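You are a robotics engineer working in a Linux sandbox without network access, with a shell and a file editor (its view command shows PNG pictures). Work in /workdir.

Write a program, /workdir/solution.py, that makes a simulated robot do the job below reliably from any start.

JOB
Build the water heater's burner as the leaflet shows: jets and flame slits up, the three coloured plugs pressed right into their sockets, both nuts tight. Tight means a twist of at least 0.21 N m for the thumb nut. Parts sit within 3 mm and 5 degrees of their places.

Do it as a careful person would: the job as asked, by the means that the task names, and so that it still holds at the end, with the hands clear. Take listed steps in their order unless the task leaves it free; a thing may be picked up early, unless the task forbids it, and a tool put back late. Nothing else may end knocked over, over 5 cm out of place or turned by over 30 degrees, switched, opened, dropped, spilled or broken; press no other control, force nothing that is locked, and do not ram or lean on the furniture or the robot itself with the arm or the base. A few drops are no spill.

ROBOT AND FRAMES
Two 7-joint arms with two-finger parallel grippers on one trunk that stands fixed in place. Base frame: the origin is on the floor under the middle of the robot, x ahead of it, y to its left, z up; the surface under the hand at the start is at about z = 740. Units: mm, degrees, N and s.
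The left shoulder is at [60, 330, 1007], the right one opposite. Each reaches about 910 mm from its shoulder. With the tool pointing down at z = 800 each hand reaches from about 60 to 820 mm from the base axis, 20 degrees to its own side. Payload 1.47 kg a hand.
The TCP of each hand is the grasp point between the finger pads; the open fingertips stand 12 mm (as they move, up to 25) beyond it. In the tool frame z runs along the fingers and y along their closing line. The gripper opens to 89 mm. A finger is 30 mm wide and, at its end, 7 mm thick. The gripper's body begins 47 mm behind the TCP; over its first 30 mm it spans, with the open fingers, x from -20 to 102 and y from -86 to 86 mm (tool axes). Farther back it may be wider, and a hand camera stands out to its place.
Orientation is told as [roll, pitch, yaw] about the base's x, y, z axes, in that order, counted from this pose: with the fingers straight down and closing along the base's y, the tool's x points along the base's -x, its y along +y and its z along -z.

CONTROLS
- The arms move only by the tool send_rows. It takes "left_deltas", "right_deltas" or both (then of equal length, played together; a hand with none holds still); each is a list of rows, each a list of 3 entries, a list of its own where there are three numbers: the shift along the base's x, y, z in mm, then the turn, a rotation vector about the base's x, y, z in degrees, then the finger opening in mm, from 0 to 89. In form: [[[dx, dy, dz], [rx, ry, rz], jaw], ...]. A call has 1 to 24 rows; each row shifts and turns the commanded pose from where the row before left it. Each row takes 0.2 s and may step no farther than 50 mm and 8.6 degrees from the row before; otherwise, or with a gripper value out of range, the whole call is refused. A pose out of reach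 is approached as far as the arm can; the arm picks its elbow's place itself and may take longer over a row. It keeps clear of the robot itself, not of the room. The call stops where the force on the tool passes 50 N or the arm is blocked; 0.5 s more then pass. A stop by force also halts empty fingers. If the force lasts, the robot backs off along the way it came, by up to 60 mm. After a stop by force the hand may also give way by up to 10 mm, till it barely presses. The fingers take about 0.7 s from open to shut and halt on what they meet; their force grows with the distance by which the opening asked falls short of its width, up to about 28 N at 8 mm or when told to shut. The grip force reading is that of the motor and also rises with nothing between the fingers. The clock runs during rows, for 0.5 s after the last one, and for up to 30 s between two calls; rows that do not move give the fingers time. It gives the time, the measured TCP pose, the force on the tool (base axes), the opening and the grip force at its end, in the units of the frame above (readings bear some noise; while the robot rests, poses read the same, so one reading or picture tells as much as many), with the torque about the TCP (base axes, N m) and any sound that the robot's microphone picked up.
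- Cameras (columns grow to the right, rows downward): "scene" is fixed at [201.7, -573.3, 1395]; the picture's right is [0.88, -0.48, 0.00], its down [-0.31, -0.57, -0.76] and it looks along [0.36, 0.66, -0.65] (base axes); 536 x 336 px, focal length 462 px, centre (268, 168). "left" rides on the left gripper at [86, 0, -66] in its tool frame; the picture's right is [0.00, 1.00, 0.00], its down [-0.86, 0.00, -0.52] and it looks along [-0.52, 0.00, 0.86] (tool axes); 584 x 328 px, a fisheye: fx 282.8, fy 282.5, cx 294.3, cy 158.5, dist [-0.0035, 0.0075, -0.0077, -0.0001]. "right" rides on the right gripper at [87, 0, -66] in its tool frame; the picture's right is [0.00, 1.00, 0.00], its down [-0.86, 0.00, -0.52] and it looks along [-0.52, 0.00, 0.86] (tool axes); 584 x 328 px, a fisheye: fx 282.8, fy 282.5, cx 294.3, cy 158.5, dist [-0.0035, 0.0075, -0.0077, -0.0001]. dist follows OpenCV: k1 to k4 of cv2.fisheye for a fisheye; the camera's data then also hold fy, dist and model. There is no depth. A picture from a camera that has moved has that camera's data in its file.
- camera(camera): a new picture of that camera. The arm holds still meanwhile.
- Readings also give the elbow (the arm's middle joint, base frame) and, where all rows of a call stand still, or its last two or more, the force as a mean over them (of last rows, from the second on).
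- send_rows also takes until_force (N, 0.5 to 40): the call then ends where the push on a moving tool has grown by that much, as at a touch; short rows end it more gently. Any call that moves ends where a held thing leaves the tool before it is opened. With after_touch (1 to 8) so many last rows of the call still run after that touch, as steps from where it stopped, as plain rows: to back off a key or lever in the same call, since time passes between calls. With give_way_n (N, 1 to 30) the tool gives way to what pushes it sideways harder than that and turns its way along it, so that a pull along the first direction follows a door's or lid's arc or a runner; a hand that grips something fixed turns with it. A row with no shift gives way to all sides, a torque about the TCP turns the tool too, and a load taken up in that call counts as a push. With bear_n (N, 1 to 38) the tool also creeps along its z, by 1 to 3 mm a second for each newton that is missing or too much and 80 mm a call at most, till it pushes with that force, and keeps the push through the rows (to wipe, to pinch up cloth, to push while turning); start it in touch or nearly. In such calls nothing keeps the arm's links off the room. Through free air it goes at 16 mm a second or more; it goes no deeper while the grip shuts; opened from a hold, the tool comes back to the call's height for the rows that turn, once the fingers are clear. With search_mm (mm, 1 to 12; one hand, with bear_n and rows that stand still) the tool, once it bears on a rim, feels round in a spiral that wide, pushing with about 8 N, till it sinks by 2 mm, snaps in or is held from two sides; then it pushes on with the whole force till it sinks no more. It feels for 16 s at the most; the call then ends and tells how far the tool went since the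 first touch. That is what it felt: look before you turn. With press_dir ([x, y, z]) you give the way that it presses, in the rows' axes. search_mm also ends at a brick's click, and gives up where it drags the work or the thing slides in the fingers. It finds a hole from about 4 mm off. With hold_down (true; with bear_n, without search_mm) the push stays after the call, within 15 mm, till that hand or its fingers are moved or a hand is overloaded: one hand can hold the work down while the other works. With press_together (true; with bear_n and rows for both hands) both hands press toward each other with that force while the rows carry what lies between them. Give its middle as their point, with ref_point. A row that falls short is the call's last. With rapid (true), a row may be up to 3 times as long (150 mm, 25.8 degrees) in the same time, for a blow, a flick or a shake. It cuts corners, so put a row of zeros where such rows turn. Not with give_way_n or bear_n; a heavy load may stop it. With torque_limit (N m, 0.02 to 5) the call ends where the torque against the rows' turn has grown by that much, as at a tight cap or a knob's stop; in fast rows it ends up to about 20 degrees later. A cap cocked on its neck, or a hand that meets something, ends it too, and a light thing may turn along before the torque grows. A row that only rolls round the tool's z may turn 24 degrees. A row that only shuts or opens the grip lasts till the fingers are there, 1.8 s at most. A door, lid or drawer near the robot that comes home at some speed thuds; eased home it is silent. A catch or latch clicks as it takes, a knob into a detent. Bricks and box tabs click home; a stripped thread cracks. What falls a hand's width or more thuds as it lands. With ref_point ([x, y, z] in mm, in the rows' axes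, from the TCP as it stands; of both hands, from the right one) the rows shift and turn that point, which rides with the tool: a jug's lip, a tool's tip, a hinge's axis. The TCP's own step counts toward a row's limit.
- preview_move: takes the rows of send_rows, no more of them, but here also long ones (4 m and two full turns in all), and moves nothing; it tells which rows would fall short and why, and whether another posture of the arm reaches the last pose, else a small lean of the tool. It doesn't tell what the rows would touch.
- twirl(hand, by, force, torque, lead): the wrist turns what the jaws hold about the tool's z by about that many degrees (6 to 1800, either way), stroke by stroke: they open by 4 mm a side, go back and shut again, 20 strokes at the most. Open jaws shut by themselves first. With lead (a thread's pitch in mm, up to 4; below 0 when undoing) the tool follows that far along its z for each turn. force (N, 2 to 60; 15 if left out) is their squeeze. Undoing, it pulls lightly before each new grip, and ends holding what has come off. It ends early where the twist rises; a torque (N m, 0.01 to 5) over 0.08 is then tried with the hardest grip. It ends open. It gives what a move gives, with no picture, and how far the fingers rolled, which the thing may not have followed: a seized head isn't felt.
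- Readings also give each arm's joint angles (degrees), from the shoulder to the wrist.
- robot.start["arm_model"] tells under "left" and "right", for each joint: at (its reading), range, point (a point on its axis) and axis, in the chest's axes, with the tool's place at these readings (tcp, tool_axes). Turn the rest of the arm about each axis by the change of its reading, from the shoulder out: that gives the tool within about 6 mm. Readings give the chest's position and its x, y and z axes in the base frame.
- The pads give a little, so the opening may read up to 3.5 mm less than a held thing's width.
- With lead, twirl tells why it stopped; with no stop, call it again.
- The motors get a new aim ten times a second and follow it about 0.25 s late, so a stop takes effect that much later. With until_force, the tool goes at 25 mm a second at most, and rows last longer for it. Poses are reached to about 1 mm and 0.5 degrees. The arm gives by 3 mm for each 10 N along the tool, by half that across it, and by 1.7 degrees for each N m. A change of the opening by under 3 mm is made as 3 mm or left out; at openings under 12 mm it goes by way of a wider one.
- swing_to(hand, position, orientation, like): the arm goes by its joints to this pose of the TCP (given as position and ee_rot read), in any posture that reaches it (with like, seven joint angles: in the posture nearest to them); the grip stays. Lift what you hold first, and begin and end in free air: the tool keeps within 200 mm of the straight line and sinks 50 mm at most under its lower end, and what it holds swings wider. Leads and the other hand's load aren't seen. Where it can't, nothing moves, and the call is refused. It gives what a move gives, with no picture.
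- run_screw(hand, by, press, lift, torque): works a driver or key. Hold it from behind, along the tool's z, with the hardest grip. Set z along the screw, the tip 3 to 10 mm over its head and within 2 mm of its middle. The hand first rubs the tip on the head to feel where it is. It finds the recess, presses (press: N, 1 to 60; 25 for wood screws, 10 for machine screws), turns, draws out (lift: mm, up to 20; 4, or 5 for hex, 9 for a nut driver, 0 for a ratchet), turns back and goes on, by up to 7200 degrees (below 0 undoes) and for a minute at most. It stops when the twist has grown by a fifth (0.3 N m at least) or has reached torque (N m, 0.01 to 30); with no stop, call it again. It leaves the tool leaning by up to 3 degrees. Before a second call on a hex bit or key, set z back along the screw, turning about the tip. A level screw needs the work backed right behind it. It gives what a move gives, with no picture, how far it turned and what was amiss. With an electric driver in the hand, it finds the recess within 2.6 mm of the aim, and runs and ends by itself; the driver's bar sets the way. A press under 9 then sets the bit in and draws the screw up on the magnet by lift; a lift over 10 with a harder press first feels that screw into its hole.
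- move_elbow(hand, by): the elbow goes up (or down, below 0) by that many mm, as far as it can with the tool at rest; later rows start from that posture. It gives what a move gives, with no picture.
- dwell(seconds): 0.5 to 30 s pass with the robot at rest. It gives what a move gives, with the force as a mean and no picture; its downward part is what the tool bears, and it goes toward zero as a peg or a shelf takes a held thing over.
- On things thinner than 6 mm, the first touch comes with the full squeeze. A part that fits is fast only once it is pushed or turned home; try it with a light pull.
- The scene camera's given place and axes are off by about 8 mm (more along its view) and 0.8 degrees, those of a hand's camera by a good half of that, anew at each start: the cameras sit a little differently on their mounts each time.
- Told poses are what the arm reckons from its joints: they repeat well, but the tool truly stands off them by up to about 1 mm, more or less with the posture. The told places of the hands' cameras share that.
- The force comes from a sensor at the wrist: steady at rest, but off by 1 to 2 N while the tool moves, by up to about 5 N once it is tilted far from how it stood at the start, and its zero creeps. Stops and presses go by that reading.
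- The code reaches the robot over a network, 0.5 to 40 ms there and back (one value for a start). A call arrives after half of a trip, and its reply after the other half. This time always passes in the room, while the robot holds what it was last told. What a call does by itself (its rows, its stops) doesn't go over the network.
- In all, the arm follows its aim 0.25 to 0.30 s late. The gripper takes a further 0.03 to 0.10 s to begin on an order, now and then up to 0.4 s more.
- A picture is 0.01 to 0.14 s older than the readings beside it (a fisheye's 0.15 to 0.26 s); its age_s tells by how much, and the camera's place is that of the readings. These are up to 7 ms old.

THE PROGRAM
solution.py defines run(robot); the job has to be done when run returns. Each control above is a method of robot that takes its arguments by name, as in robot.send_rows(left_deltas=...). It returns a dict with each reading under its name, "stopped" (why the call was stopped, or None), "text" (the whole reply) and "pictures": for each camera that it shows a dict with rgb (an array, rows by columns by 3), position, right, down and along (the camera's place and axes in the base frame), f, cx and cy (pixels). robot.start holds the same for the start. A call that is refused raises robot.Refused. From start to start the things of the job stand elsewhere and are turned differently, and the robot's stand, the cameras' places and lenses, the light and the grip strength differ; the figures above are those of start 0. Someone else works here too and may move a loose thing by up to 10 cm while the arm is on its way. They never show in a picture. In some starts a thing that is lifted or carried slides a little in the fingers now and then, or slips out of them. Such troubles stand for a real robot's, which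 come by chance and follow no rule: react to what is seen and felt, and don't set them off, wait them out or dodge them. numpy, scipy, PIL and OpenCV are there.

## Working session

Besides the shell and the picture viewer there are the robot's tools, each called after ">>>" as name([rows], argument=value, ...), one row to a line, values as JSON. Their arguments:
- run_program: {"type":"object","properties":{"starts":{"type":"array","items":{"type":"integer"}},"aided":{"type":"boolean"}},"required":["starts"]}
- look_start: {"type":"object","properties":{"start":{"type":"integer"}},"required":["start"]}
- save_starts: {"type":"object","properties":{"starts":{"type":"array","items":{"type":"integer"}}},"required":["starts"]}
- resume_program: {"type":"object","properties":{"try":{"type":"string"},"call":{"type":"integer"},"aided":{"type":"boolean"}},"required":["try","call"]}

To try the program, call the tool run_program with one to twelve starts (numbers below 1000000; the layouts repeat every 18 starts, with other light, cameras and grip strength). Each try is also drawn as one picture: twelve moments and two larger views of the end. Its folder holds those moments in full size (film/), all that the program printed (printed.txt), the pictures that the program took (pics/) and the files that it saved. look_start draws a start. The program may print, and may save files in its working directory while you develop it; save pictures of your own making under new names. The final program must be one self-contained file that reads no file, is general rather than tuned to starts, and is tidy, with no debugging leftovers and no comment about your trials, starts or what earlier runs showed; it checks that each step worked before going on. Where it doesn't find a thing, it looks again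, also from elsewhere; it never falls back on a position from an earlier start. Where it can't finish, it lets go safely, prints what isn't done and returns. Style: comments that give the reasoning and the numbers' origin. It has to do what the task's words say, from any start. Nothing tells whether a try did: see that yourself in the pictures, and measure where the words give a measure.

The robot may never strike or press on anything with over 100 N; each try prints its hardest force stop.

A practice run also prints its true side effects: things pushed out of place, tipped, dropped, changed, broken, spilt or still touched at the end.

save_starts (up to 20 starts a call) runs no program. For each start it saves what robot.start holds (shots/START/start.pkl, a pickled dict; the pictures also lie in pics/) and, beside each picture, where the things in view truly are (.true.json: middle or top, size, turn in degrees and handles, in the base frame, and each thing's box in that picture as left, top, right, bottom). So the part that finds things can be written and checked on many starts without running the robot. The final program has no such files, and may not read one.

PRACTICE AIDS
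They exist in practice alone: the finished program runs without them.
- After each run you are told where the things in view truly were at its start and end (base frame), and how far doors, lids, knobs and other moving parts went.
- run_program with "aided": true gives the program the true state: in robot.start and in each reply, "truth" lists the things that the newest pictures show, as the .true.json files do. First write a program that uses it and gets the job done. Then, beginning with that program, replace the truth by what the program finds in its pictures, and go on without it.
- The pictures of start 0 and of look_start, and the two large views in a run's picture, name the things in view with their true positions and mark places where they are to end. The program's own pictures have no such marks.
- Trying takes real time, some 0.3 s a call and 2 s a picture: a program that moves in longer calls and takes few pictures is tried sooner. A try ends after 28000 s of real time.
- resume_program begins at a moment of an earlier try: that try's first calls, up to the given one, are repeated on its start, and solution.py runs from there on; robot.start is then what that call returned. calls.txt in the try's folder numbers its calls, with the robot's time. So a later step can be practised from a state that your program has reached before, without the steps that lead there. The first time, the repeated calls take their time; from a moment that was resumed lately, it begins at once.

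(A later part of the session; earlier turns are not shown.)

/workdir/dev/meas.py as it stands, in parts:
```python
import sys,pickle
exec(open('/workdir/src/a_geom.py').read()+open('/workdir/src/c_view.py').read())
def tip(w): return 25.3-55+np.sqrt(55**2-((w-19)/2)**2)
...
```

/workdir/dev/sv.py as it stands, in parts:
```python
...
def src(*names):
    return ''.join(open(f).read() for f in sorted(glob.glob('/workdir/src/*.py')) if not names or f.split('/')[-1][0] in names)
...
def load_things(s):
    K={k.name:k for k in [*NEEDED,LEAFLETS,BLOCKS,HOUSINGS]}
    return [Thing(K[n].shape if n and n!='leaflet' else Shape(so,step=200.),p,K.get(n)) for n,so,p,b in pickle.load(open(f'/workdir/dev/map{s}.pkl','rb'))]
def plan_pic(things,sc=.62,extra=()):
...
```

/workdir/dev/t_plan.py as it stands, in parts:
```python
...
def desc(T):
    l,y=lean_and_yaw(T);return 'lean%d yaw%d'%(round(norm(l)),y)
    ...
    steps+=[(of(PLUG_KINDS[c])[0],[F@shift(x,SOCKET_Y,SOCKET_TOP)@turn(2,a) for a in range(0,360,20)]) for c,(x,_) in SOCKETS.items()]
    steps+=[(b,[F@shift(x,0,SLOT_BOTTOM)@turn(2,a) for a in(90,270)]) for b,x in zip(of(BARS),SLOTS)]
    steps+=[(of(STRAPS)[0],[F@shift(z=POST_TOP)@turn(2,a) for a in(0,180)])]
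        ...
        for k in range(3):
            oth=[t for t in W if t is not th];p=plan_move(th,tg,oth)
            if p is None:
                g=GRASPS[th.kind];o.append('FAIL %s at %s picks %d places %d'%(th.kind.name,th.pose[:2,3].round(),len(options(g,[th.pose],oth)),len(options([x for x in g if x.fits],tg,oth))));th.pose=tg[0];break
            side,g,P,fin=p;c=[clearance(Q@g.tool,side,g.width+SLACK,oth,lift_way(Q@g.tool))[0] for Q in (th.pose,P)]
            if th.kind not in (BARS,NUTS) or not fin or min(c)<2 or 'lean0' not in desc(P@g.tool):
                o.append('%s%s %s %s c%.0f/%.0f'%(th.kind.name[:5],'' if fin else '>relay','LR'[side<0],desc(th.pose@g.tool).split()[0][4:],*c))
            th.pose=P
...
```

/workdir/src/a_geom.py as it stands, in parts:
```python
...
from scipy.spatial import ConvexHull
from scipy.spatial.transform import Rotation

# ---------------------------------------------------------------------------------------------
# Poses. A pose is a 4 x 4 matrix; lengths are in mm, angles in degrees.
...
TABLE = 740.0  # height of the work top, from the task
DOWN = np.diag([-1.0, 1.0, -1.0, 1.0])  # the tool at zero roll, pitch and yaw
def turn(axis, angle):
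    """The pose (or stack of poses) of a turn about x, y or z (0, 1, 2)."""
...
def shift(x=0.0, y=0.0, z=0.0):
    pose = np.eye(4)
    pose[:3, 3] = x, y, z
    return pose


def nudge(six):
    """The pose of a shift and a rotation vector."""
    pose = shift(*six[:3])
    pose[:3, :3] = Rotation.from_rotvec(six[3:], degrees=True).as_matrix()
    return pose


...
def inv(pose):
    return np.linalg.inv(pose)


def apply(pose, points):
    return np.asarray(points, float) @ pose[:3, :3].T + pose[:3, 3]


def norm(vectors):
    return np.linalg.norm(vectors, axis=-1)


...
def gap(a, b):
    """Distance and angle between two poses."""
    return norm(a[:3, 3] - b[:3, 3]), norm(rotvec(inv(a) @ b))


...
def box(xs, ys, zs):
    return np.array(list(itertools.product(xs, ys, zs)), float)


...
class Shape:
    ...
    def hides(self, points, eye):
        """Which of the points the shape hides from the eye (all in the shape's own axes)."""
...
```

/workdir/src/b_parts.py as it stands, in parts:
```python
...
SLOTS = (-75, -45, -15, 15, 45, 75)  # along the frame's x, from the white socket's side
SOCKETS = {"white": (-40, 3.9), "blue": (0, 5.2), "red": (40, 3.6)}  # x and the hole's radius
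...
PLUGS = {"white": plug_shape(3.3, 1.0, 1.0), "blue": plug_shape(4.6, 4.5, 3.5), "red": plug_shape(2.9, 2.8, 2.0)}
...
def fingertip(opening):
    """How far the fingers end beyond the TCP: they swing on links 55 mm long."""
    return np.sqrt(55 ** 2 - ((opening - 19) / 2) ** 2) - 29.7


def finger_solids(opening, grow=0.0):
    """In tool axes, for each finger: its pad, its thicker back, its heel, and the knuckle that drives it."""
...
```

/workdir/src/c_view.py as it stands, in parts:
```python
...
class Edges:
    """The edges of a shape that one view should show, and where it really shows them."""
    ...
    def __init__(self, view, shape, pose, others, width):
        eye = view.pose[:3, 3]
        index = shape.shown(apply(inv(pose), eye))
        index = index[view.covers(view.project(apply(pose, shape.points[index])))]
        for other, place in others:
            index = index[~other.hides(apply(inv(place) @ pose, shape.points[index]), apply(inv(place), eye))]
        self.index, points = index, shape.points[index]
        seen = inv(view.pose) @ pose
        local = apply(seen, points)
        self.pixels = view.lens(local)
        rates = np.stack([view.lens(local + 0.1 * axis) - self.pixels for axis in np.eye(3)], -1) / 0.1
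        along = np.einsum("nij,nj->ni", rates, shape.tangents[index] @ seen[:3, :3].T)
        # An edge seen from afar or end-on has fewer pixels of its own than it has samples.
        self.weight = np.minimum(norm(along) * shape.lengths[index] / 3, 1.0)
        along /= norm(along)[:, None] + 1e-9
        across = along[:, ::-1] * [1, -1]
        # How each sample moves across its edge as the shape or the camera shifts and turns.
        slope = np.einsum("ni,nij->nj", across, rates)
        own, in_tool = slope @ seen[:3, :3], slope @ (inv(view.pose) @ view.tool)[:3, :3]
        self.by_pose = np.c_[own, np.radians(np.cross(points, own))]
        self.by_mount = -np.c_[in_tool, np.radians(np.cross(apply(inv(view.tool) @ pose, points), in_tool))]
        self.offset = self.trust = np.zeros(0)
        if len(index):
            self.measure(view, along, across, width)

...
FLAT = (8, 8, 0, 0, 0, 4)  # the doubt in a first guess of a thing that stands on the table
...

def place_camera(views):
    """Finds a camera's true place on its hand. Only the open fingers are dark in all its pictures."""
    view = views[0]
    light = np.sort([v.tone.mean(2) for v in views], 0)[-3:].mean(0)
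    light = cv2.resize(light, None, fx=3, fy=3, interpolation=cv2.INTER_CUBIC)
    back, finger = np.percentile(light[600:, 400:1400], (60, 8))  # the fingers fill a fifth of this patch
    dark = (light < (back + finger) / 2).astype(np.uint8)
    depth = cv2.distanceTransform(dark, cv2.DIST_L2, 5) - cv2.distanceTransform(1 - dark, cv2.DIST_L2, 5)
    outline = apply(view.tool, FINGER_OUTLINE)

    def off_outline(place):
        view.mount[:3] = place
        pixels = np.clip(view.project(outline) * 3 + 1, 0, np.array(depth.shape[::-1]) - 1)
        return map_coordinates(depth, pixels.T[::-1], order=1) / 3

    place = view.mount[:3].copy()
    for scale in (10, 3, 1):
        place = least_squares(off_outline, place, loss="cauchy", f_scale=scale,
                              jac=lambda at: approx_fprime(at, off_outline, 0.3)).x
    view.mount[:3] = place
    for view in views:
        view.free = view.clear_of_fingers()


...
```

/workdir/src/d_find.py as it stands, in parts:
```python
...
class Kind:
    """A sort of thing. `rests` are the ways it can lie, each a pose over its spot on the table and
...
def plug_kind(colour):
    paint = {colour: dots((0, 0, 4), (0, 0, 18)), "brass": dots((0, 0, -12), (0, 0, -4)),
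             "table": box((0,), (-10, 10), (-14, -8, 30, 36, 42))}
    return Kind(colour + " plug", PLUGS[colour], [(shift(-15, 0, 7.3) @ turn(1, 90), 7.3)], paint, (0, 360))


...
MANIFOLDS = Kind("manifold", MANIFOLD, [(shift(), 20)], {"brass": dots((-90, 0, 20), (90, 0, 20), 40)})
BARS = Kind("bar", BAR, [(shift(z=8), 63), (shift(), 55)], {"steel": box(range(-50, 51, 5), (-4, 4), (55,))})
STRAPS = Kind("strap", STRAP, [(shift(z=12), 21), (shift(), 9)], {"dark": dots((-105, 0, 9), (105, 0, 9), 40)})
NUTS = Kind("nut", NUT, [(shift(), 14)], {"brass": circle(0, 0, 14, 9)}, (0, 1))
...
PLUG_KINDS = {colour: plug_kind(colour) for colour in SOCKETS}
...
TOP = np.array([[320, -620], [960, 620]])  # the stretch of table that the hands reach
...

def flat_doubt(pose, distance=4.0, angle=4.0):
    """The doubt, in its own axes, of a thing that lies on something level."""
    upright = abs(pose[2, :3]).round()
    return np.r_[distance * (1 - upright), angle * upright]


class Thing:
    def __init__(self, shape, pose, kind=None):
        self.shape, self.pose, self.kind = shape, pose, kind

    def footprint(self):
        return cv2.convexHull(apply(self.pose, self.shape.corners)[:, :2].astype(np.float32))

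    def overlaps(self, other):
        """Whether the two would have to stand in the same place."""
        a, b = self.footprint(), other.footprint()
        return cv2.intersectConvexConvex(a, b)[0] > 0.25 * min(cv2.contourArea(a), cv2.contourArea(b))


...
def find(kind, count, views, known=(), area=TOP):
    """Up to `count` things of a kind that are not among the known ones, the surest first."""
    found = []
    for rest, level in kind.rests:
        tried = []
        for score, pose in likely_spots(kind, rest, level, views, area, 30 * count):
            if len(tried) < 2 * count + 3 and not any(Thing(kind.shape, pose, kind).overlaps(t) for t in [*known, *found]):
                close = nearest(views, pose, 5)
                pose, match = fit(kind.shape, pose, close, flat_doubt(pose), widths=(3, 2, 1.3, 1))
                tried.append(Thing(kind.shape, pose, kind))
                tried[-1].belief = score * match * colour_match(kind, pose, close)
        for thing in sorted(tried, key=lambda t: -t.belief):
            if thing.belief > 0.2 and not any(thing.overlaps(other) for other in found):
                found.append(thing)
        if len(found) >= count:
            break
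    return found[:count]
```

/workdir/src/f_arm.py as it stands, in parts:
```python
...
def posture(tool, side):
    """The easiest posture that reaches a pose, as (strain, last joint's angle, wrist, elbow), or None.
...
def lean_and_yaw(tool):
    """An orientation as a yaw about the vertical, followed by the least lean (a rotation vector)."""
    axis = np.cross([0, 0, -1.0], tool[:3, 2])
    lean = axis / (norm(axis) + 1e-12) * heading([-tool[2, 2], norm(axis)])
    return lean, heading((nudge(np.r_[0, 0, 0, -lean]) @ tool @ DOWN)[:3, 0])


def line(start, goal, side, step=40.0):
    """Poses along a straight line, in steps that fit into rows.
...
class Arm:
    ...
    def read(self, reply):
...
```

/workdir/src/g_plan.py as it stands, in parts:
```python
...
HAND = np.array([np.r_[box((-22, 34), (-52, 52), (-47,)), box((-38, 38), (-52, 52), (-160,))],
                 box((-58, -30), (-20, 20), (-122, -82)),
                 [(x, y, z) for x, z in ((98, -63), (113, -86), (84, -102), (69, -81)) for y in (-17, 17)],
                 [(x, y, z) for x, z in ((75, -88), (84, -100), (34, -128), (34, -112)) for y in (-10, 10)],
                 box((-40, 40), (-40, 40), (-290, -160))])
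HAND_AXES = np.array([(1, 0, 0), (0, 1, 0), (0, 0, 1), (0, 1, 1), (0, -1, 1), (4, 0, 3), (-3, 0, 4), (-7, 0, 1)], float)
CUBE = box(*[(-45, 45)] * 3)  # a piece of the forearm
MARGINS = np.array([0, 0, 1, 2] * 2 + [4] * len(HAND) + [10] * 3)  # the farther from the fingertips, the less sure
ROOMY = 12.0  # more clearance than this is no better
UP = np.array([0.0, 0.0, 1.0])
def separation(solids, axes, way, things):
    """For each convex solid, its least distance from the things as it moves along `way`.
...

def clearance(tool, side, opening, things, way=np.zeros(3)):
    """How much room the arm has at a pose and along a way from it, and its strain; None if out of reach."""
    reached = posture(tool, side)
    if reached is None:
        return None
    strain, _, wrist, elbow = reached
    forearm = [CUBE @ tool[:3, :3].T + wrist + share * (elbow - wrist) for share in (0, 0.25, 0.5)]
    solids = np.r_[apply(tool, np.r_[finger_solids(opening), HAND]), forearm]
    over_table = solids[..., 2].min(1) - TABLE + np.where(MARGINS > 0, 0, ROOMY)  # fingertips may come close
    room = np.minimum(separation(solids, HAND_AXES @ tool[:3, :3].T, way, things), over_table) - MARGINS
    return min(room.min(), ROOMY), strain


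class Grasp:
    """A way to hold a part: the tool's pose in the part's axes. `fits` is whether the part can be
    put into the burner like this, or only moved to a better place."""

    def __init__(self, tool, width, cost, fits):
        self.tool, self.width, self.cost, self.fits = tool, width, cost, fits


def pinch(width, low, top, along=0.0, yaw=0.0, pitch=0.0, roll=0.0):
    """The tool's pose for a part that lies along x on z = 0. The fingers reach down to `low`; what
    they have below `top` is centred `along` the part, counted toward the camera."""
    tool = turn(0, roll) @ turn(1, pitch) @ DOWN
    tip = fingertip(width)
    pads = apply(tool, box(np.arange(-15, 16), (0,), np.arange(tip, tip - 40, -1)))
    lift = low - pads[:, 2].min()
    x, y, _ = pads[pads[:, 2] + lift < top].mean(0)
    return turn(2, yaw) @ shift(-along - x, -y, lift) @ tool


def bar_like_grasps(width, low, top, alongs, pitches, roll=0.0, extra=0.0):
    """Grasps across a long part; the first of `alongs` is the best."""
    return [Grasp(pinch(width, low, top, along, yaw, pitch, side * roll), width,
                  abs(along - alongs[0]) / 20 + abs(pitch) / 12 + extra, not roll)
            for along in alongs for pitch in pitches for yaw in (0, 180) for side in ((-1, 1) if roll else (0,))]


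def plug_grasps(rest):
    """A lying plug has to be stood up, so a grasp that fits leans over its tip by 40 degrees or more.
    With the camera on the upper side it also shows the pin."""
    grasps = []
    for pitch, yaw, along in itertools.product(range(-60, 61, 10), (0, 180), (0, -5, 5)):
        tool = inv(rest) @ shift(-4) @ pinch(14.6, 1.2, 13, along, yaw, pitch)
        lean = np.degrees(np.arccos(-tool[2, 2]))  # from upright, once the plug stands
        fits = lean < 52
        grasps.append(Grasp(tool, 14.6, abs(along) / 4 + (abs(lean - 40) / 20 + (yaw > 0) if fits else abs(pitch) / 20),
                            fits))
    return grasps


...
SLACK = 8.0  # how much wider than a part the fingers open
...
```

View /tmp/b.png

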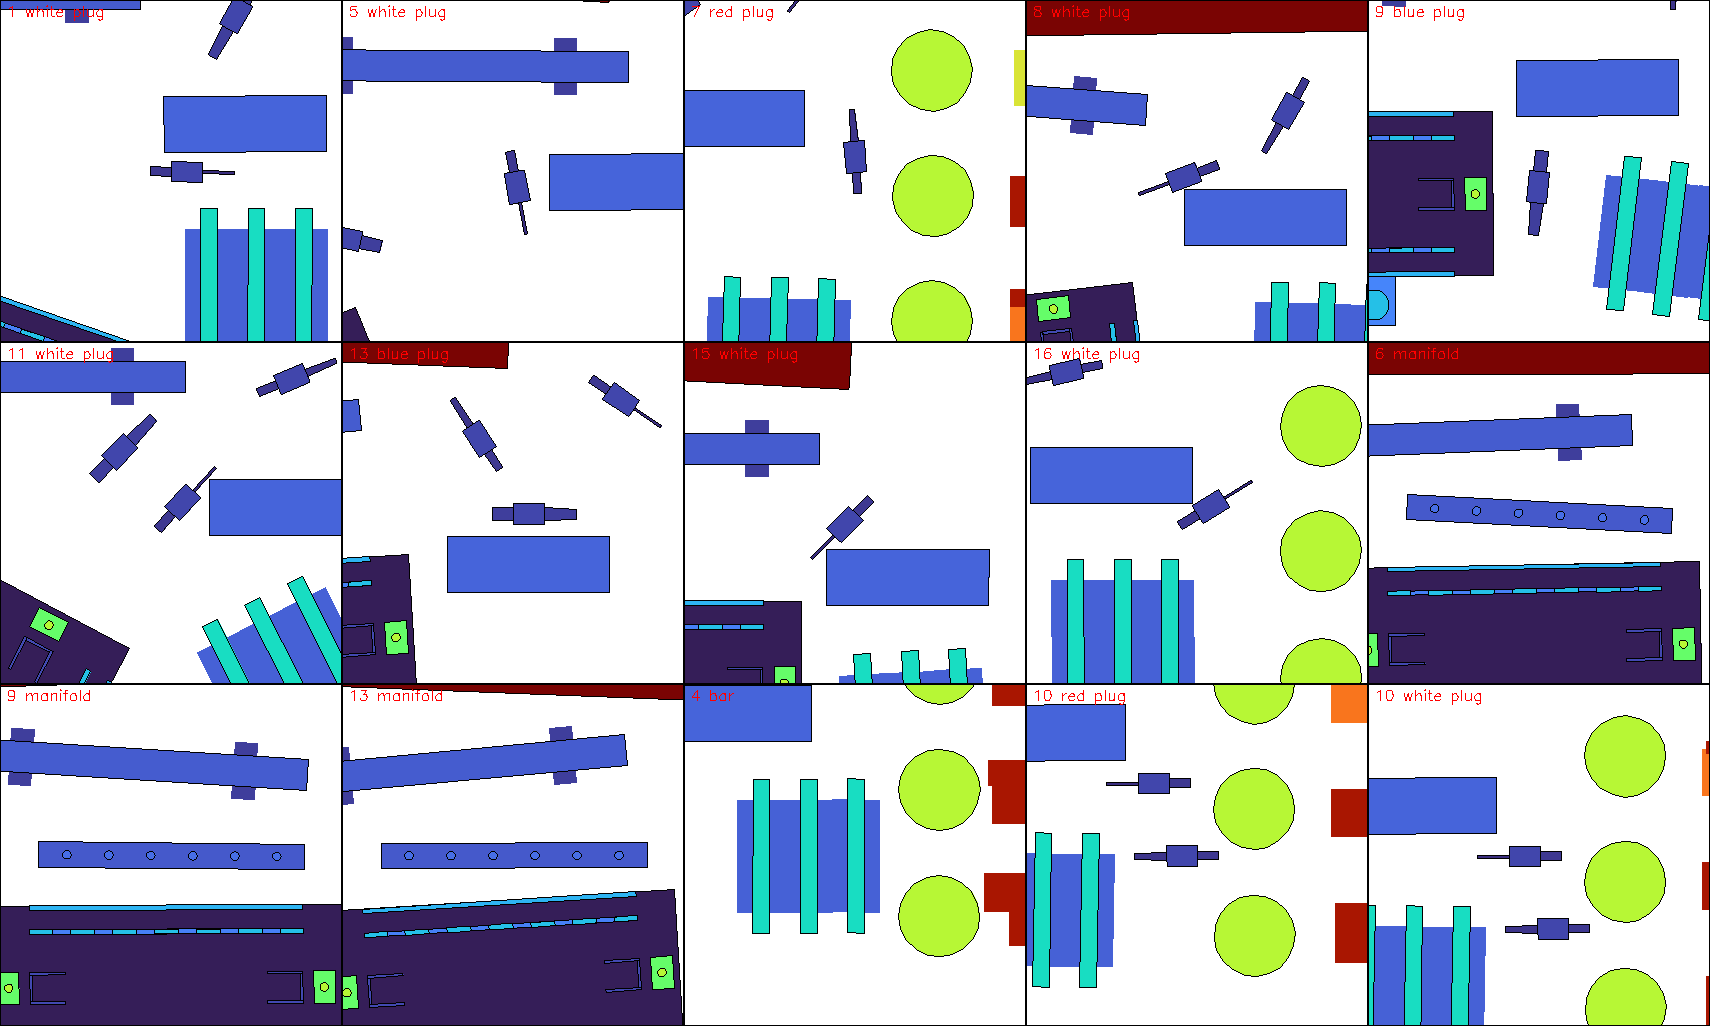

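```bash
cd /workdir && export OPENBLAS_NUM_THREADS=1 && python3 - <<'E'
p='src/c_view.py';s=open(p).read()
i=s.index('FLAT = ');j=s.index('def place_camera')
s=s[:i]+'''FLAT = (4, 4, 0, 0, 0, 4)  # the doubt in a first guess of a thing that lies on something level
FIXED = (0,) * 6


def fit(shape, pose, views, doubt=FLAT, axes=None, others=(), widths=(3, 2, 1.3, 0.9, 0.9), mount_doubt=FIXED):
    """Moves a shape till its edges lie on those of the pictures; returns its pose and the match (0 to 1).

    `doubt` is that of the first guess, along and about `axes` (a pose; the base's axes at the shape if
    left out). `others` may hide it. With `mount_doubt` the views are of one camera, whose
    correction is fitted too, in place."""
    local = inv(pose) @ (shift(*pose[:3, 3]) if axes is None else axes)
    turned, lever = local[:3, :3], np.radians(np.cross(local[:3, 3], local[:3, :3].T).T)
    basis = np.block([[turned, lever], [np.zeros((3, 3)), turned]]) * doubt
    total = np.zeros(12)
    for width in widths:
        edges = [Edges(view, shape, pose, others, width) for view in views]
        slopes = np.concatenate([np.c_[e.by_pose @ basis, e.by_mount * mount_doubt] for e in edges])
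        offset, trust, weight = np.concatenate([[e.offset, e.trust, e.weight] for e in edges], 1)
        step = np.zeros(12)
        for _ in range(6):
            pull = weight * trust / (width ** 2 + 4 * (offset - slopes @ step) ** 2)
            step = np.linalg.solve(slopes.T @ (slopes * pull[:, None]) + np.eye(12), slopes.T @ (pull * offset) - total)
        total += step
        pose = pose @ nudge(basis @ step[:6])
        views[0].mount += step[6:] * mount_doubt
    hits = weight * trust * np.exp(-((offset - slopes @ step) ** 2))
    return pose, hits.sum() / (weight.sum() + 5)


'''+s[j:]
s=s.replace('''        for other, place in others:
            index = index[~other.hides(apply(inv(place) @ pose, shape.points[index]), apply(inv(place), eye))]''','''        for other in others:
            back = inv(other.pose)
            index = index[~other.shape.hides(apply(back @ pose, shape.points[index]), apply(back, eye))]''')
open(p,'w').write(s)
p='src/d_find.py';s=open(p).read()
i=s.index('def flat_doubt');j=s.index('class Thing')
s=s[:i]+s[j:]
s=s.replace("close, flat_doubt(pose), widths","close, widths")
open(p,'w').write(s)

p='src/g_plan.py';s=open(p).read()
i=s.index('def clearance')
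s=s[:i]+'''def clearance(tool, side, opening, things, way=np.zeros(3)):
    """How much room the arm has at a pose and along a way from it, and its posture (None if out of reach)."""
    reached = posture(tool, side)
    if reached is None:
        return -np.inf, None
    wrist, elbow = reached[2:]
    forearm = [CUBE @ tool[:3, :3].T + wrist + share * (elbow - wrist) for share in (0, 0.25, 0.5)]
    solids = np.r_[apply(tool, np.r_[finger_solids(opening), HAND]), forearm]
    room = solids[..., 2].min(1) - TABLE
    room[(MARGINS == 0) & (room > 0.7)] = ROOMY  # the table's height is well known: fingertips may come close
    room = np.minimum(room, separation(solids, HAND_AXES @ tool[:3, :3].T, way, things))
    return min((room - MARGINS).min(), ROOMY), reached


def pinch(width, low, top, along=0.0, yaw=0.0, pitch=0.0, roll=0.0):
    """The tool's pose for a part that lies along x on z = 0. The fingers reach down to `low`; what
    they have below `top` is centred `along` the part, counted toward the camera."""
    tool = turn(0, roll) @ turn(1, pitch) @ DOWN
    tip = fingertip(width)
    pads = apply(tool, box(np.arange(-15, 16, 2), (0,), np.arange(tip, tip - 40, -2)))
    lift = low - pads[:, 2].min()
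    x, y, _ = pads[pads[:, 2] + lift < top].mean(0)
    return turn(2, yaw) @ shift(-along - x, -y, lift) @ tool


class Grasp:
    """A way to hold a part. `tool` is the tool's pose in the part's axes and `level` the same for
    laying the part down. `fits` is whether it can be put into the burner like this."""

    def __init__(self, tool, width, cost, fits=False, level=None, slack=8.0):
        self.tool, self.width, self.cost, self.fits = tool, width, cost, fits
        self.level = tool if level is None else level
        self.opening = width + slack


def across(width, low, top, alongs, cost=0.0, rolls=(0,)):
    """Grasps across a long part; the first of `alongs` is the best. A roll about the part's length
    takes it by a diagonal, which reaches farther; that is undone to lay it down."""
    return [Grasp(pinch(width, low, top, along, yaw, pitch, roll), width,
                  cost + abs(along - alongs[0]) / 20 + abs(pitch) / 12 + abs(roll) / 15, not roll,
                  pinch(width, max(low, 1.5), top, along, yaw, pitch))
            for along in alongs for pitch in PITCHES for yaw in (0, 180) for roll in rolls]


def plug_grasps(colour):
    """A lying plug has to be stood up, so a grasp that fits leans over its tip by 40 degrees or more;
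    with the camera on the upper side it also shows the pin. The others get it out of tight places."""
    back = inv(PLUG_KINDS[colour].rests[0][0])
    pin, _, tip = (np.ptp(solid[:, 0]) for solid in PLUGS[colour].solids)
    grasps = []
    for yaw, pitch, along in itertools.product((0, 180), range(-60, 61, 10), (0, -4, 4)):
        tool = back @ shift(-2) @ pinch(14.6, 1.2, 13, along, yaw, pitch)
        lean = np.degrees(np.arccos(-tool[2, 2]))  # from upright, once the plug stands
        cost = abs(along) / 4 + (abs(lean - 40) / 20 + (yaw > 0) if lean < 52 else abs(pitch) / 20)
        grasps.append(Grasp(tool, 14.6, cost, lean < 52))
    for yaw, pitch in itertools.product((0, 180), PITCHES):
        cost = 2 + abs(pitch) / 20
        for along, roll in itertools.product((-16, -4, 8), (-8, 0, 8)):
            tool = shift(along) @ pinch(14.6, 1.2 + abs(roll) / 4, 13, 0, yaw, pitch, roll)
            grasps.append(Grasp(back @ tool, 14.6, cost, slack=5))
        for along, width in ((-33, pin), (-38, pin), (25, tip), (32, tip)) * (abs(pitch) < 20):
            grasps.append(Grasp(back @ shift(along) @ pinch(width, 1.2, 13, 0, yaw, pitch), width, cost + 2 + 6 / width))
        for aside in (0, -8, 8):
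            tool = turn(2, 90) @ pinch(60, 1.2, 13, aside * np.cos(np.radians(pitch)) ** 2, yaw, pitch)
            grasps.append(Grasp(back @ tool, 60, cost + 3 + abs(aside) / 8))
    return grasps


PITCHES = (0, -15, 15, -30, 30, -45, 45)
# The manifold and the strap are taken off centre, so that the camera sees one end. Fingertips go
# 12 mm down a bar, where they still fit between two, and stay above the underside of strap and nuts.
GRASPS = {MANIFOLDS: across(18, 8, 20, (15, 0, 30, -15, 45, -30, -45)) + across(24, 8, 20, (0,), 3, (-20, 20)),
          BARS: across(12, 42, 55, (0, 10, -10, 20, -20, 30, -30)),
          STRAPS: across(22, 1.5, 9, (40, 20, 0)) + across(24, -0.5, 10, (0, 30, -30), 3, (-25, -18, 18, 25)),
          NUTS: [Grasp(pinch(28, 3, 14, 0, yaw, pitch), 28, abs(pitch) / 12, pitch == 0)
                 for yaw in range(0, 360, 15) for pitch in PITCHES],
          **{kind: plug_grasps(colour) for colour, kind in PLUG_KINDS.items()}}
LIFT = 50.0  # how far the hand comes and goes straight


def lift_way(tool):
    """The way up along which the fingers slide off a part."""
    way = UP - tool[2, 1] * tool[:3, 1]
    return LIFT * way / norm(way)


def stance_cost(tool, side, opening, things):
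    """What speaks against coming down to a pose with the fingers this far open; inf if it cannot be."""
    way = lift_way(tool)
    room, reached = clearance(tool, side, opening, things, way)
    if room < 0.5 or posture(shift(*way) @ tool, side) is None:
        return np.inf
    return 8 / room + reached[0]


def options(grasps, poses, things):
    """All (cost, side, grasp, pose) with which a part at one of the poses can be held, the best first."""
    tried = ((grasp.cost + stance_cost(pose @ grasp.tool, side, grasp.opening, things), side, grasp, pose)
             for grasp in grasps for pose in poses for side in (1, -1))
    return sorted((option for option in tried if option[0] < np.inf), key=lambda option: option[0])


def free_spots(thing, things):
    """Poses in which a part can be laid down in the open: the roomiest and nearest first."""
    solid = np.zeros(COLUMNS.shape[:2], np.uint8)
    for other in things:
        for corners in other.shape.solids:
            cells = ((apply(other.pose, corners)[:, 1::-1] - TOP[0, ::-1]) / GRID).astype(np.int32)
            cv2.fillConvexPoly(solid, cv2.convexHull(cells), 1)
    room = GRID * cv2.distanceTransform(1 - solid, cv2.DIST_L2, 5)
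    spots = []
    for x, y, yaw in itertools.product(range(360, 741, 30), range(-330, 331, 30), range(0, 360, 30)):
        pose = shift(x, y, TABLE) @ turn(2, yaw) @ thing.kind.rests[-1][0]
        cells = ((apply(pose, thing.shape.points[::5])[:, :2] - TOP[0]) / GRID).astype(int)
        if cells[:, 0].min() > 5 and room[tuple(cells.T)].min() > 15:
            spots.append((min(room[tuple(cells.T)].min(), 60) - gap(pose, thing.pose)[0] / 25, pose))
    return [pose for _, pose in sorted(spots, key=lambda spot: -spot[0])]


def plan_move(thing, targets, things, grasps):
    """How to take a part toward one of its target poses: (side, grasp, where to put it, whether that is
    a target), or None. Where no one grasp suits both ends, it is first laid down somewhere handier."""
    picks = options(grasps, [thing.pose], things)
    places = options([grasp for grasp in grasps if grasp.fits], targets, things)
    direct = [(cost + more, side, grasp, target, True) for cost, side, grasp, _ in picks
              for more, other_side, other, target in places if other is grasp and other_side == side]
    best = min(direct, key=lambda plan: plan[0], default=(np.inf,))
    detour = 6  # what a second handling is worth
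    if picks and places and best[0] > picks[0][0] + places[0][0] + detour:
        second = {(side, grasp): cost for cost, side, grasp, _ in places[::-1]}
        second = sorted(second.items(), key=lambda item: item[1])[:6]
        for spot in free_spots(thing, things)[:450:3]:
            first, side, grasp = min(((cost + stance_cost(spot @ grasp.level, side, grasp.opening, things), side, grasp)
                                      for cost, side, grasp, _ in picks[:4]), key=lambda option: option[0])
            if first + second[0][1] + detour < best[0]:
                again = min(cost + stance_cost(spot @ other.tool, hand, other.opening, things)
                            for (hand, other), cost in second)
                best = min(best, (first + again + detour, side, grasp, spot, False), key=lambda plan: plan[0])
    return best[1:] if best[0] < np.inf else None


def passable(poses, side, opening, things, load, least):
    """Whether the arm can follow the poses, with room for itself and its load (corners in tool axes)."""
    last = None
    for pose, following in zip(poses, poses[1:] + poses[-1:]):
        way = following[:3, 3] - pose[:3, 3]
        room, reached = clearance(pose, side, opening, things, way)
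        if room < least or (last and abs(reached[1] - last[1]) > 60):
            return False
        if load is not None and separation(apply(pose, load)[None], pose[:3, :3].T, way, things)[0] < 2 * least:
            return False
        last = reached
    return True


def plan_way(start, goal, side, opening, things, load=None):
    """Poses from start to goal: up, across and down, as low as is roomy. Where the far reach or a
    leaflet is in the way, the hand first draws back toward the middle of its reach."""
    middle = np.array([450.0, 150.0 * side, 0.0])
    lowest = max(start[2, 3], goal[2, 3], TABLE + 110)  # above the bars, wherever they have been put
    for rise, share in sorted(itertools.product(range(0, 241, 30), (0, 0.3, 0.6, 1)), key=lambda t: t[0] + 200 * t[1]):
        up, down = (shift(z=lowest + rise - pose[2, 3]) @ pose for pose in (start, goal))
        corners = [up, *(shift(*share * (middle - pose[:3, 3]) * [1, 1, 0]) @ pose for pose in (up, down)), down]
        over = [pose for a, b in zip(corners, corners[1:]) if max(gap(a, b)) > 0.1 for pose in line(a, b, side)]
        if (passable([start, up], side, opening, things, load, -1) and passable([down, goal], side, opening, things, load, -1)
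                and passable([up] + over, side, opening, things, load, 7)):
            return line(start, up, side) + over + line(down, goal, side)
    return None
'''
open(p,'w').write(s)
p='dev/t_plan.py';s=open(p).read()
s=s.replace("plan_move(th,tg,oth)","plan_move(th,tg,oth,GRASPS[th.kind])").replace("c=[clearance(Q@g.tool,side,g.width+SLACK,oth,lift_way(Q@g.tool))[0] for Q in (th.pose,P)]","A,B=th.pose@g.tool,P@(g.tool if fin else g.level);c=[clearance(Q,side,g.opening,oth,lift_way(Q))[0] for Q in (A,B)]\n            A,B=[shift(*lift_way(Q))@Q for Q in (A,B)];w1=plan_way(shift(280,520*side,1100)@turn(2,180+40*side)@DOWN,A,side,g.opening,W);w2=plan_way(A,B,side,g.width,oth,apply(inv(g.tool),th.shape.corners))\n            if w1 is None or w2 is None: o.append('NOWAY %s %d%d'%(th.kind.name,w1 is None,w2 is None))")
s=s.replace("if th.kind not in (BARS,NUTS) or not fin or min(c)<2 or 'lean0' not in desc(P@g.tool):","if not fin or min(c)<2:").replace("'%s%s %s %s c%.0f/%.0f'%(th.kind.name[:5],'' if fin else '>relay',","'%s%s %s %s c%.0f/%.0f'%(th.kind.name[:5],'' if fin else '>%d'%g.width,")
s=s.replace("zip(of(BARS),SLOTS)","zip(sorted(of(BARS),key=lambda b:abs(b.pose[1,3])),SLOTS)")
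open(p,'w').write(s)
E
python3 dev/t_plan.py 0 1 2 3 4 5 6 7 8 > /tmp/p0 2>&1 & python3 dev/t_plan.py 9 10 11 12 13 14 15 16 17 >/tmp/p1 2>&1; wait; cat /tmp/p0 /tmp/p1
```

```text
0 21s NOWAY manifold 10 | red p>14 R 30 c9/12 | NOWAY bar 10 | bar R 0 c5/1 | bar R 0 c5/1 | bar L 0 c4/1 | bar R 0 c12/1 | bar L 0 c12/1 | NOWAY strap 10 | strap>24 L 25 c12/12 | NOWAY nut 10
1 20s NOWAY manifold 10 | NOWAY white plug 10 | white>6 R 0 c2/12 | NOWAY white plug 10 | bar L 0 c5/1 | bar L 0 c12/1 | bar R 0 c5/1 | bar R 0 c5/1 | bar R 0 c12/1 | NOWAY strap 10 | strap>24 R 29 c12/12 | strap R 0 c12/2 | NOWAY nut 11
2 22s NOWAY manifold 10 | NOWAY white plug 10 | white>14 R 10 c12/12 | NOWAY blue plug 10 | red p R 50 c2/3 | bar R 0 c4/1 | NOWAY bar 10 | bar R 0 c12/1 | bar R 0 c5/1 | bar R 0 c3/1 | bar R 0 c12/1 | NOWAY strap 10 | strap>24 R 25 c12/12 | strap R 0 c12/2 | NOWAY nut 10
3 28s NOWAY manifold 11 | white>14 R 0 c9/12 | NOWAY red plug 10 | red p>14 L 0 c7/6 | NOWAY bar 10 | bar R 0 c5/1 | bar R 0 c12/1 | bar L 0 c5/1 | bar L 0 c5/1 | bar L 0 c12/1 | NOWAY strap 10 | strap>24 L 25 c12/12 | NOWAY nut 10 | NOWAY nut 10 | nut>28 L 15 c7/12
4 23s NOWAY manifold 10 | NOWAY white plug 10 | white>14 R 30 c9/12 | NOWAY blue plug 10 | blue >14 R 10 c12/12 | bar L 0 c5/1 | bar R 0 c12/1 | bar R 0 c5/1 | bar R 0 c5/1 | bar R 0 c5/1 | strap>24 R 25 c12/12 | NOWAY strap 10 | NOWAY nut 10 | nut>28 R 15 c12/12 | NOWAY nut 10
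5 23s NOWAY manifold 10 | NOWAY white plug 10 | white>14 R 17 c5/12 | blue  L 50 c12/2 | NOWAY red plug 10 | bar R 0 c4/1 | bar L 0 c12/1 | bar R 0 c5/1 | bar R 0 c5/1 | bar R 0 c12/1 | NOWAY strap 10 | strap R 0 c12/2 | NOWAY nut 10 | nut>28 L 15 c12/12
6 19s NOWAY manifold 10 | red p>14 R 0 c6/12 | NOWAY bar 10 | bar L 0 c5/1 | bar R 0 c12/1 | bar L 0 c5/1 | bar L 0 c4/1 | bar L 0 c12/1 | NOWAY strap 11 | strap L 0 c12/2 | NOWAY nut 10
7 24s NOWAY blue plug 10 | blue >14 R 10 c12/12 | red p>60 R 15 c7/12 | NOWAY bar 10 | NOWAY bar 10 | bar L 0 c5/1 | bar R 0 c12/1 | bar L 0 c5/1 | bar L 0 c5/1 | bar L 0 c12/1 | NOWAY strap 11 | strap L 0 c12/2 | NOWAY nut 10
8 24s NOWAY manifold 10 | NOWAY white plug 10 | white>60 R 0 c12/12 | NOWAY white plug 10 | blue >14 R 0 c7/12 | NOWAY bar 10 | NOWAY bar 10 | bar R 0 c5/1 | bar L 0 c3/1 | bar R 0 c4/1 | bar R 0 c5/1 | bar R 0 c5/1 | NOWAY strap 10 | strap R 15 c12/2 | NOWAY nut 10
9 22s NOWAY manifold 10 | NOWAY white plug 10 | blue >60 R 15 c7/12 | NOWAY blue plug 10 | NOWAY red plug 10 | red p>14 R 10 c12/12 | bar L 0 c5/1 | NOWAY bar 01 | bar L 0 c12/1 | bar R 0 c4/1 | bar R 0 c4/1 | bar R 0 c6/1 | NOWAY strap 10 | strap R 45 c12/2 | NOWAY nut 10 | NOWAY nut 10 | nut>28 L 15 c12/12
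10 27s NOWAY manifold 11 | NOWAY white plug 10 | white>14 R 17 c7/12 | blue >14 L 0 c12/12 | red p>14 R 10 c7/12 | NOWAY bar 10 | bar L 0 c4/1 | bar L 0 c12/1 | bar R 0 c5/1 | bar R 0 c5/1 | bar R 0 c12/1 | NOWAY strap 10 | strap>24 R 25 c12/12 | NOWAY strap 10 | strap L 0 c12/2 | NOWAY nut 10 | NOWAY nut 10 | nut>28 L 15 c12/12
11 26s NOWAY manifold 10 | white>6 R 0 c12/12 | NOWAY blue plug 10 | blue >14 R 10 c7/12 | NOWAY red plug 10 | red p>14 R 10 c12/7 | NOWAY bar 10 | bar L 0 c2/1 | bar L 0 c12/1 | bar R 0 c5/1 | bar R 0 c5/1 | bar R 0 c12/1 | NOWAY strap 11
12 18s NOWAY manifold 10 | blue  R 40 c4/2 | NOWAY red plug 10 | red p>14 R 0 c11/12 | NOWAY bar 10 | bar R 0 c5/1 | bar R 0 c12/1 | bar L 0 c5/1 | bar L 0 c5/1 | bar L 0 c12/1 | NOWAY strap 11 | strap L 0 c12/2 | NOWAY nut 10
13 29s NOWAY manifold 10 | NOWAY white plug 10 | white>14 R 10 c6/12 | NOWAY blue plug 10 | blue >60 R 0 c9/12 | NOWAY red plug 10 | red p>14 R 10 c12/12 | bar R 0 c5/1 | NOWAY bar 10 | bar R 0 c5/1 | NOWAY bar 10 | bar L 0 c5/1 | NOWAY bar 10 | bar R 0 c12/1 | bar R 0 c12/1 | NOWAY strap 11 | strap L 15 c12/2 | NOWAY nut 10 | NOWAY nut 10 | nut>28 L 0 c12/12
14 19s NOWAY manifold 10 | NOWAY white plug 10 | white>14 R 0 c9/12 | bar R 0 c4/1 | NOWAY bar 10 | bar R 0 c12/1 | bar R 0 c3/1 | bar R 0 c4/1 | bar R 0 c3/1 | NOWAY strap 11 | strap L 15 c12/2 | NOWAY nut 10
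15 27s NOWAY white plug 10 | white>6 R 0 c12/12 | NOWAY blue plug 10 | blue >14 L 0 c12/11 | NOWAY red plug 10 | red p>14 L 0 c12/11 | NOWAY bar 10 | bar R 0 c5/1 | bar R 0 c12/1 | bar L 0 c5/1 | bar L 0 c5/1 | bar L 0 c12/1 | NOWAY strap 11 | NOWAY nut 10 | NOWAY nut 10
16 20s NOWAY manifold 10 | FAIL white plug at [ 619. -311.] picks 0 places 226 | NOWAY red plug 10 | NOWAY bar 10 | bar R 0 c3/1 | bar L 0 c12/1 | bar R 0 c5/1 | bar R 0 c5/1 | bar R 0 c12/1 | NOWAY strap 10 | strap R 30 c12/2 | NOWAY nut 10 | NOWAY nut 10 | nut>28 L 15 c12/12
17 21s NOWAY manifold 10 | NOWAY white plug 10 | white>14 R 0 c12/12 | NOWAY red plug 10 | red p>14 R 10 c11/9 | bar L 0 c5/1 | bar R 0 c12/1 | bar R 0 c5/1 | bar R 0 c5/1 | bar R 0 c12/1 | NOWAY strap 10 | strap R 0 c12/2 | NOWAY nut 11
```

```bash
cd /workdir && export OPENBLAS_NUM_THREADS=1 && python3 - <<'E'
p='src/g_plan.py';s=open(p).read()
s=s.replace('''    lowest = max(start[2, 3], goal[2, 3], TABLE + 110)  # above the bars, wherever they have been put
''','''    lowest = max(min(start[2, 3], goal[2, 3]), TABLE + 110)  # above the bars, wherever they have been put
''').replace("(shift(z=lowest + rise - pose[2, 3]) @ pose for","(shift(z=max(lowest + rise - pose[2, 3], 0)) @ pose for")
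open(p,'w').write(s)
E
python3 - <<'E'
exec(open('/workdir/dev/sv.py').read());exec(src('a','b','c','d','e','f','g'))
W=load_things(16);th=[t for t in W if t.kind is PLUG_KINDS['white']][0];oth=[t for t in W if t is not th and t.kind is not MANIFOLDS]
R=[]
for g in GRASPS[th.kind]:
    for side in(1,-1):
        T=th.pose@g.tool;c,_=clearance(T,side,g.opening,oth,lift_way(T))
        if c>-9:
            per=[(round(clearance(T,side,g.opening,[o],lift_way(T))[0]),o.kind.name if o.kind else '-') for o in oth]
            R.append((round(c,1),g.width,side,g.tool[:3,3].round().tolist(),round(norm(lean_and_yaw(T)[0])),sorted(per)[:2]))
for r in sorted(R)[::-1][:12]: print(r)
for side in (1,-1): print(posture(shift(280,520*side,1100)@turn(2,180+40*side)@DOWN,side))
E
sed -i 's/if not fin or min(c)<2:/if c[0]<3:/' dev/t_plan.py
python3 dev/t_plan.py 0 1 2 3 > /tmp/p0 2>&1 & python3 dev/t_plan.py 9 10 11 12 >/tmp/p1 2>&1; wait; cat /tmp/p0 /tmp/p1
```

```text
(np.float64(-1.7), 14.6, -1, [-24.0, -3.0, 20.0], 17, [(-2, 'bar'), (-1, 'block')])
(np.float64(-1.7), 14.6, -1, [-25.0, -3.0, 19.0], 31, [(-2, 'bar'), (0, 'block')])
(np.float64(-2.4), 60, -1, [-20.0, 8.0, 15.0], 30, [(-2, 'block'), (-2, 'housing')])
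(np.float64(-2.9), 14.6, -1, [-21.0, 3.0, 23.0], 8, [(-3, 'block'), (-2, 'housing')])
(np.float64(-3.2), 14.6, -1, [-22.0, 0.0, 20.0], 15, [(-3, 'block'), (-2, 'bar')])
(np.float64(-3.2), 14.6, -1, [-23.0, 0.0, 19.0], 30, [(-3, 'block'), (-2, 'bar')])
(np.float64(-4.1), 14.6, -1, [-25.0, 3.0, 19.0], 31, [(-4, 'block'), (2, 'bar')])
(np.float64(-4.2), 14.6, -1, [-24.0, 3.0, 20.0], 17, [(-4, 'block'), (1, 'housing')])
(np.float64(-4.2), 14.6, -1, [-24.0, 3.0, 20.0], 17, [(-4, 'block'), (-2, 'bar')])
(np.float64(-6.0), np.float64(6.6), -1, [-22.0, 0.0, -20.0], 15, [(-6, 'block'), (-5, 'bar')])
(np.float64(-6.4), 60, -1, [-20.0, 2.0, 15.0], 30, [(-6, 'housing'), (2, 'bar')])
(np.float64(-6.5), 14.6, -1, [-22.0, 0.0, 20.0], 15, [(-6, 'housing'), (-3, 'block')])
(np.float64(0.0021877586612076027), np.float64(0.0), array([ 221.78,  471.15, 1347.  ]), array([ -40.94,  249.48, 1275.2 ]))
(np.float64(0.0021877586612073924), np.float64(0.0), array([ 221.78, -471.15, 1347.  ]), array([ -40.94, -249.48, 1275.2 ]))
0 25s 
1 22s white>6 R 0 c2/12 | NOWAY nut 01
2 24s red p R 50 c2/3
3 31s NOWAY manifold 01
9 24s NOWAY bar 01
10 33s NOWAY manifold 01
11 28s bar L 0 c2/1
12 20s NOWAY strap 11
```

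```bash
cd /workdir && export OPENBLAS_NUM_THREADS=1 && cat > /tmp/dbg.py <<'E'
src_=open('/workdir/dev/t_plan.py').read()
src_=src_.replace("if w1 is None or w2 is None: o","""if w2 is None:
                print(th.kind.name,side,A[:3,3],desc(A),B[:3,3],desc(B))
                for z in (0,60):
                    a,b=shift(z=z)@A,shift(z=z)@B;ld=apply(inv(g.tool),th.shape.corners)
                    print([(round(c,0),r and int(r[1])) for c,r in (clearance(q,side,g.width,oth) for q in [a]+line(a,b,side))])
            if w1 is None or w2 is None: o""")
exec(src_)
E
python3 /tmp/dbg.py 1 3 12 > /tmp/p0 2>&1 & python3 /tmp/dbg.py 9 10 > /tmp/p1 2>&1; wait; cat /tmp/p0 /tmp/p1 | sed 's/np.float64//g'
```

```text
nut 1 [712.69  57.84 818.12] lean0 yaw134 [ 532.5  -163.81  913.82] lean0 yaw70
[((12.0), 22), ((12.0), 26), ((2.0), 32), ((-2.0), 36), ((9.0), 40), ((10.0), 46), ((12.0), 50), ((12.0), 54), ((12.0), 58), ((12.0), 62)]
[(-inf, None), ((12.0), 26), ((12.0), 32), ((12.0), 36), ((12.0), 40), ((12.0), 46), ((12.0), 50), ((12.0), 54), ((12.0), 58), (-inf, None)]
1 21s white>6 R 0 c2/12 | NOWAY nut 01
manifold 1 [729.85  95.25 823.3 ] lean0 yaw-89 [455.41  36.46 826.5 ] lean0 yaw7
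[((12.0), -110), ((12.0), -102), ((12.0), -94), ((12.0), -86), ((12.0), -80), ((12.0), -72), ((12.0), -64), ((12.0), -56), ((12.0), -48), ((12.0), -42), ((12.0), -34), ((4.0), -26), ((-7.0), -18), ((-13.0), -12), ((-17.0), -4), ((-9.0), 4), ((-4.0), 12), ((-7.0), 18), ((-3.0), 26), ((6.0), 34), ((10.0), 40), ((10.0), 48), ((12.0), 56), ((12.0), 62), ((12.0), 70), ((12.0), 78), ((12.0), 86), ((12.0), 92), ((12.0), 100), ((12.0), 106), ((12.0), 114), ((12.0), 122), ((12.0), 128), ((12.0), 136)]
[(-inf, None), ((12.0), -102), ((12.0), -94), ((12.0), -86), ((12.0), -80), ((12.0), -72), ((12.0), -64), ((12.0), -56), ((12.0), -48), ((12.0), -42), ((12.0), -34), ((12.0), -26), ((12.0), -18), ((12.0), -12), ((12.0), -4), ((12.0), 4), ((12.0), 12), ((12.0), 18), ((12.0), 26), ((12.0), 34), ((12.0), 40), ((12.0), 48), ((12.0), 56), ((12.0), 62), ((12.0), 70), ((12.0), 78), ((12.0), 86), ((12.0), 92), ((12.0), 100), ((12.0), 106), ((12.0), 114), ((12.0), 122), ((12.0), 128), ((12.0), 136)]
3 30s NOWAY manifold 01
strap 1 [738.96 112.1  828.78] lean0 yaw-88 [573.28  10.55 903.48] lean0 yaw89
[((12.0), -110), ((12.0), -102), ((12.0), -94), ((12.0), -88), ((12.0), -80), ((12.0), -72), ((12.0), -66), ((12.0), -58), ((12.0), -50), ((12.0), -44), ((12.0), -36), ((12.0), -28), ((12.0), -22), ((12.0), -14), ((12.0), -6), ((12.0), 0), ((12.0), 8), ((12.0), 14), ((12.0), 22), ((12.0), 30), ((12.0), 36), ((12.0), 44), ((12.0), 50), ((12.0), 58)]
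[(-inf, None), (-inf, None), ((12.0), -94), ((12.0), -88), ((12.0), -80), ((12.0), -72), ((12.0), -66), ((12.0), -58), ((12.0), -50), ((12.0), -44), ((12.0), -36), ((12.0), -28), ((12.0), -22), ((12.0), -14), ((12.0), -6), ((12.0), 0), ((12.0), 8), ((12.0), 14), ((12.0), 22), ((12.0), 30), ((12.0), 36), ((12.0), 44), ((12.0), 50), ((12.0), 58)]
12 20s NOWAY strap 11
bar 1 [573.86 172.51 865.19] lean0 yaw153 [624.81 -82.85 888.79] lean0 yaw-179
[((12.0), 10), ((12.0), 2), ((12.0), -4), ((12.0), -12), ((8.0), -18), ((12.0), -24), ((12.0), -30), ((12.0), -36)]
[((12.0), 10), ((12.0), 2), ((12.0), -4), ((12.0), -12), ((12.0), -18), ((12.0), -24), ((12.0), -30), (-inf, None)]
9 24s NOWAY bar 01
manifold -1 [743.89 -37.59 827.41] lean30 yaw-84 [623.89 -39.67 830.61] lean30 yaw-89
[((12.0), -90), ((12.0), -94), ((8.0), -94), ((9.0), -96), ((12.0), -96)]
[(-inf, None), ((12.0), -90), ((12.0), -90), ((12.0), -92), ((12.0), -92)]
10 31s NOWAY manifold 01
```

```bash
cd /workdir && export OPENBLAS_NUM_THREADS=1 && python3 - <<'E'
p='src/g_plan.py';s=open(p).read()
i=s.index('def plan_way')
s=s[:i]+'''def plan_way(start, goal, side, opening, things, load=None):
    """Poses from start to goal: up, across and down, as low as is roomy. Where the far reach or a
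    leaflet is in the way, the hand draws back toward the middle of its reach as it rises."""
    middle = np.array([450.0, 150.0 * side, 0.0])
    lowest = max(min(start[2, 3], goal[2, 3]), TABLE + 110)  # above the bars, wherever they have been put

    def leaving(pose, height, share):
        rise = max(height - pose[2, 3], 0)
        straight = next((z for z in np.arange(rise, 0, -15) if posture(shift(z=z + 10) @ pose, side)), 0)
        return [pose, shift(z=straight) @ pose, shift(*share * (middle - pose[:3, 3])[:2], rise) @ pose]

    def legs(corners):
        return [pose for a, b in zip(corners, corners[1:]) if max(gap(a, b)) > 0.1 for pose in line(a, b, side)]

    for rise, share in sorted(itertools.product(range(0, 241, 30), (0, 0.15, 0.3, 0.6, 1)), key=lambda t: t[0] + 200 * t[1]):
        out, back = (leaving(pose, lowest + rise, share) for pose in (start, goal))
        if (passable(out, side, opening, things, load, -1) and passable(back, side, opening, things, load, -1)
                and passable([out[2]] + legs([out[2], back[2]]), side, opening, things, load, 7)):
            return legs(out + back[::-1])
    return None
'''
i=s.index('    for yaw, pitch in itertools.product((0, 180), PITCHES):');j=s.index('PITCHES = ')
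s=s[:i]+'''    return grasps


def prying_grasps(colour, count=3000):
    """For a plug in a tight place, many more grasps: a little askew on its body, on its pin or
    its tip alone, or end to end."""
    back = inv(PLUG_KINDS[colour].rests[0][0])
    pin, _, tip = (np.ptp(solid[:, 0]) for solid in PLUGS[colour].solids)
    grasps = []
    for n, (a, b, c, d) in enumerate(2 * qmc.Halton(4, scramble=False).random(count) - 1):
        width, middle, pitch, cost = [(14.6, shift(-4 + 17 * a) @ turn(2, 12 * d), 50 * b, 2),
                                      (14.6, shift(-4 + 17 * a, 1.5 * d), 50 * b, 2),
                                      (pin, shift(-36 + 3 * a), 25 * b, 5), (tip, shift(29 + 5 * a), 25 * b, 4 + 6 / tip),
                                      (60, shift(2 * d, 9 * a * np.cos(b)) @ turn(2, 90), 45 * b, 5)][n % 7 % 5]
        roll = c * 140 / (width + 3)  # no more than lets both fingers reach below the plug's axis
        tool = middle @ pinch(width, 1.0 + abs(c) * 2.2 + np.sin(np.radians(abs(roll))) * 4, 13, 0,
                              180 * (n // 7 % 2), pitch, np.clip(roll, -10, 10))
        grasps.append(Grasp(back @ tool, width, cost + abs(b) + abs(c) + abs(d), slack=6))
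    return grasps


'''+s[j:]
s=s.replace("With the camera on the upper side","with the camera on the upper side").replace(''' The others get it out of tight places."""
    back = inv(PLUG_KINDS[colour].rests[0][0])
    pin, _, tip = (np.ptp(solid[:, 0]) for solid in PLUGS[colour].solids)
''','''"""
    back = inv(PLUG_KINDS[colour].rests[0][0])
''')
s=s.replace('''    places = options([grasp for grasp in grasps if grasp.fits], targets, things)
''','''    if thing.kind.name in SOCKETS and (not picks or picks[0][0] > 5):
        picks = options(grasps + prying_grasps(thing.kind.name), [thing.pose], things)
    places = options([grasp for grasp in grasps if grasp.fits], targets, things)
''')
open(p,'w').write(s)
p='src/d_find.py';s=open(p).read()
s=s.replace('Kind(colour + " plug",','Kind(colour,')
open(p,'w').write(s)
p='src/a_geom.py';s=open(p).read()
s=s.replace("from scipy.spatial.transform import Rotation\n","from scipy.spatial.transform import Rotation\nfrom scipy.stats import qmc\n")
open(p,'w').write(s)
p='dev/sv.py';s=open(p).read()
s=s.replace("    return [Thing(K[n].shape if","    K.update({k+' plug':K[k] for k in SOCKETS})\n    return [Thing(K[n].shape if")
open(p,'w').write(s)
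E
sed -i 's/if c\[0\]<3:/if c[0]<3 or (not fin and th.kind.name in SOCKETS and g.cost>2):/' dev/t_plan.py
python3 dev/t_plan.py 0 1 2 3 4 5 6 7 8 > /tmp/p0 2>&1 & python3 dev/t_plan.py 9 10 11 12 13 14 15 16 17 >/tmp/p1 2>&1; wait; cat /tmp/p0 /tmp/p1
```

```text
0 22s 
1 28s white>6 R 2 c3/12
2 29s red R 50 c2/3
3 27s 
4 24s 
5 29s white>14 R 3 c3/12
6 17s 
7 26s red>60 R 14 c8/12
8 30s white>60 R 5 c11/12 | bar L 0 c3/1
9 29s blue>14 R 15 c7/12
10 36s white>14 R 10 c9/12
11 34s white>14 R 4 c3/12 | bar L 0 c2/1
12 18s 
13 35s manif R 0 c2/8 | blue>60 R 8 c7/12
14 16s nut L 0 c3/7
15 31s white>14 R 2 c3/12
16 26s white>14 R 22 c2/12
17 19s 
```

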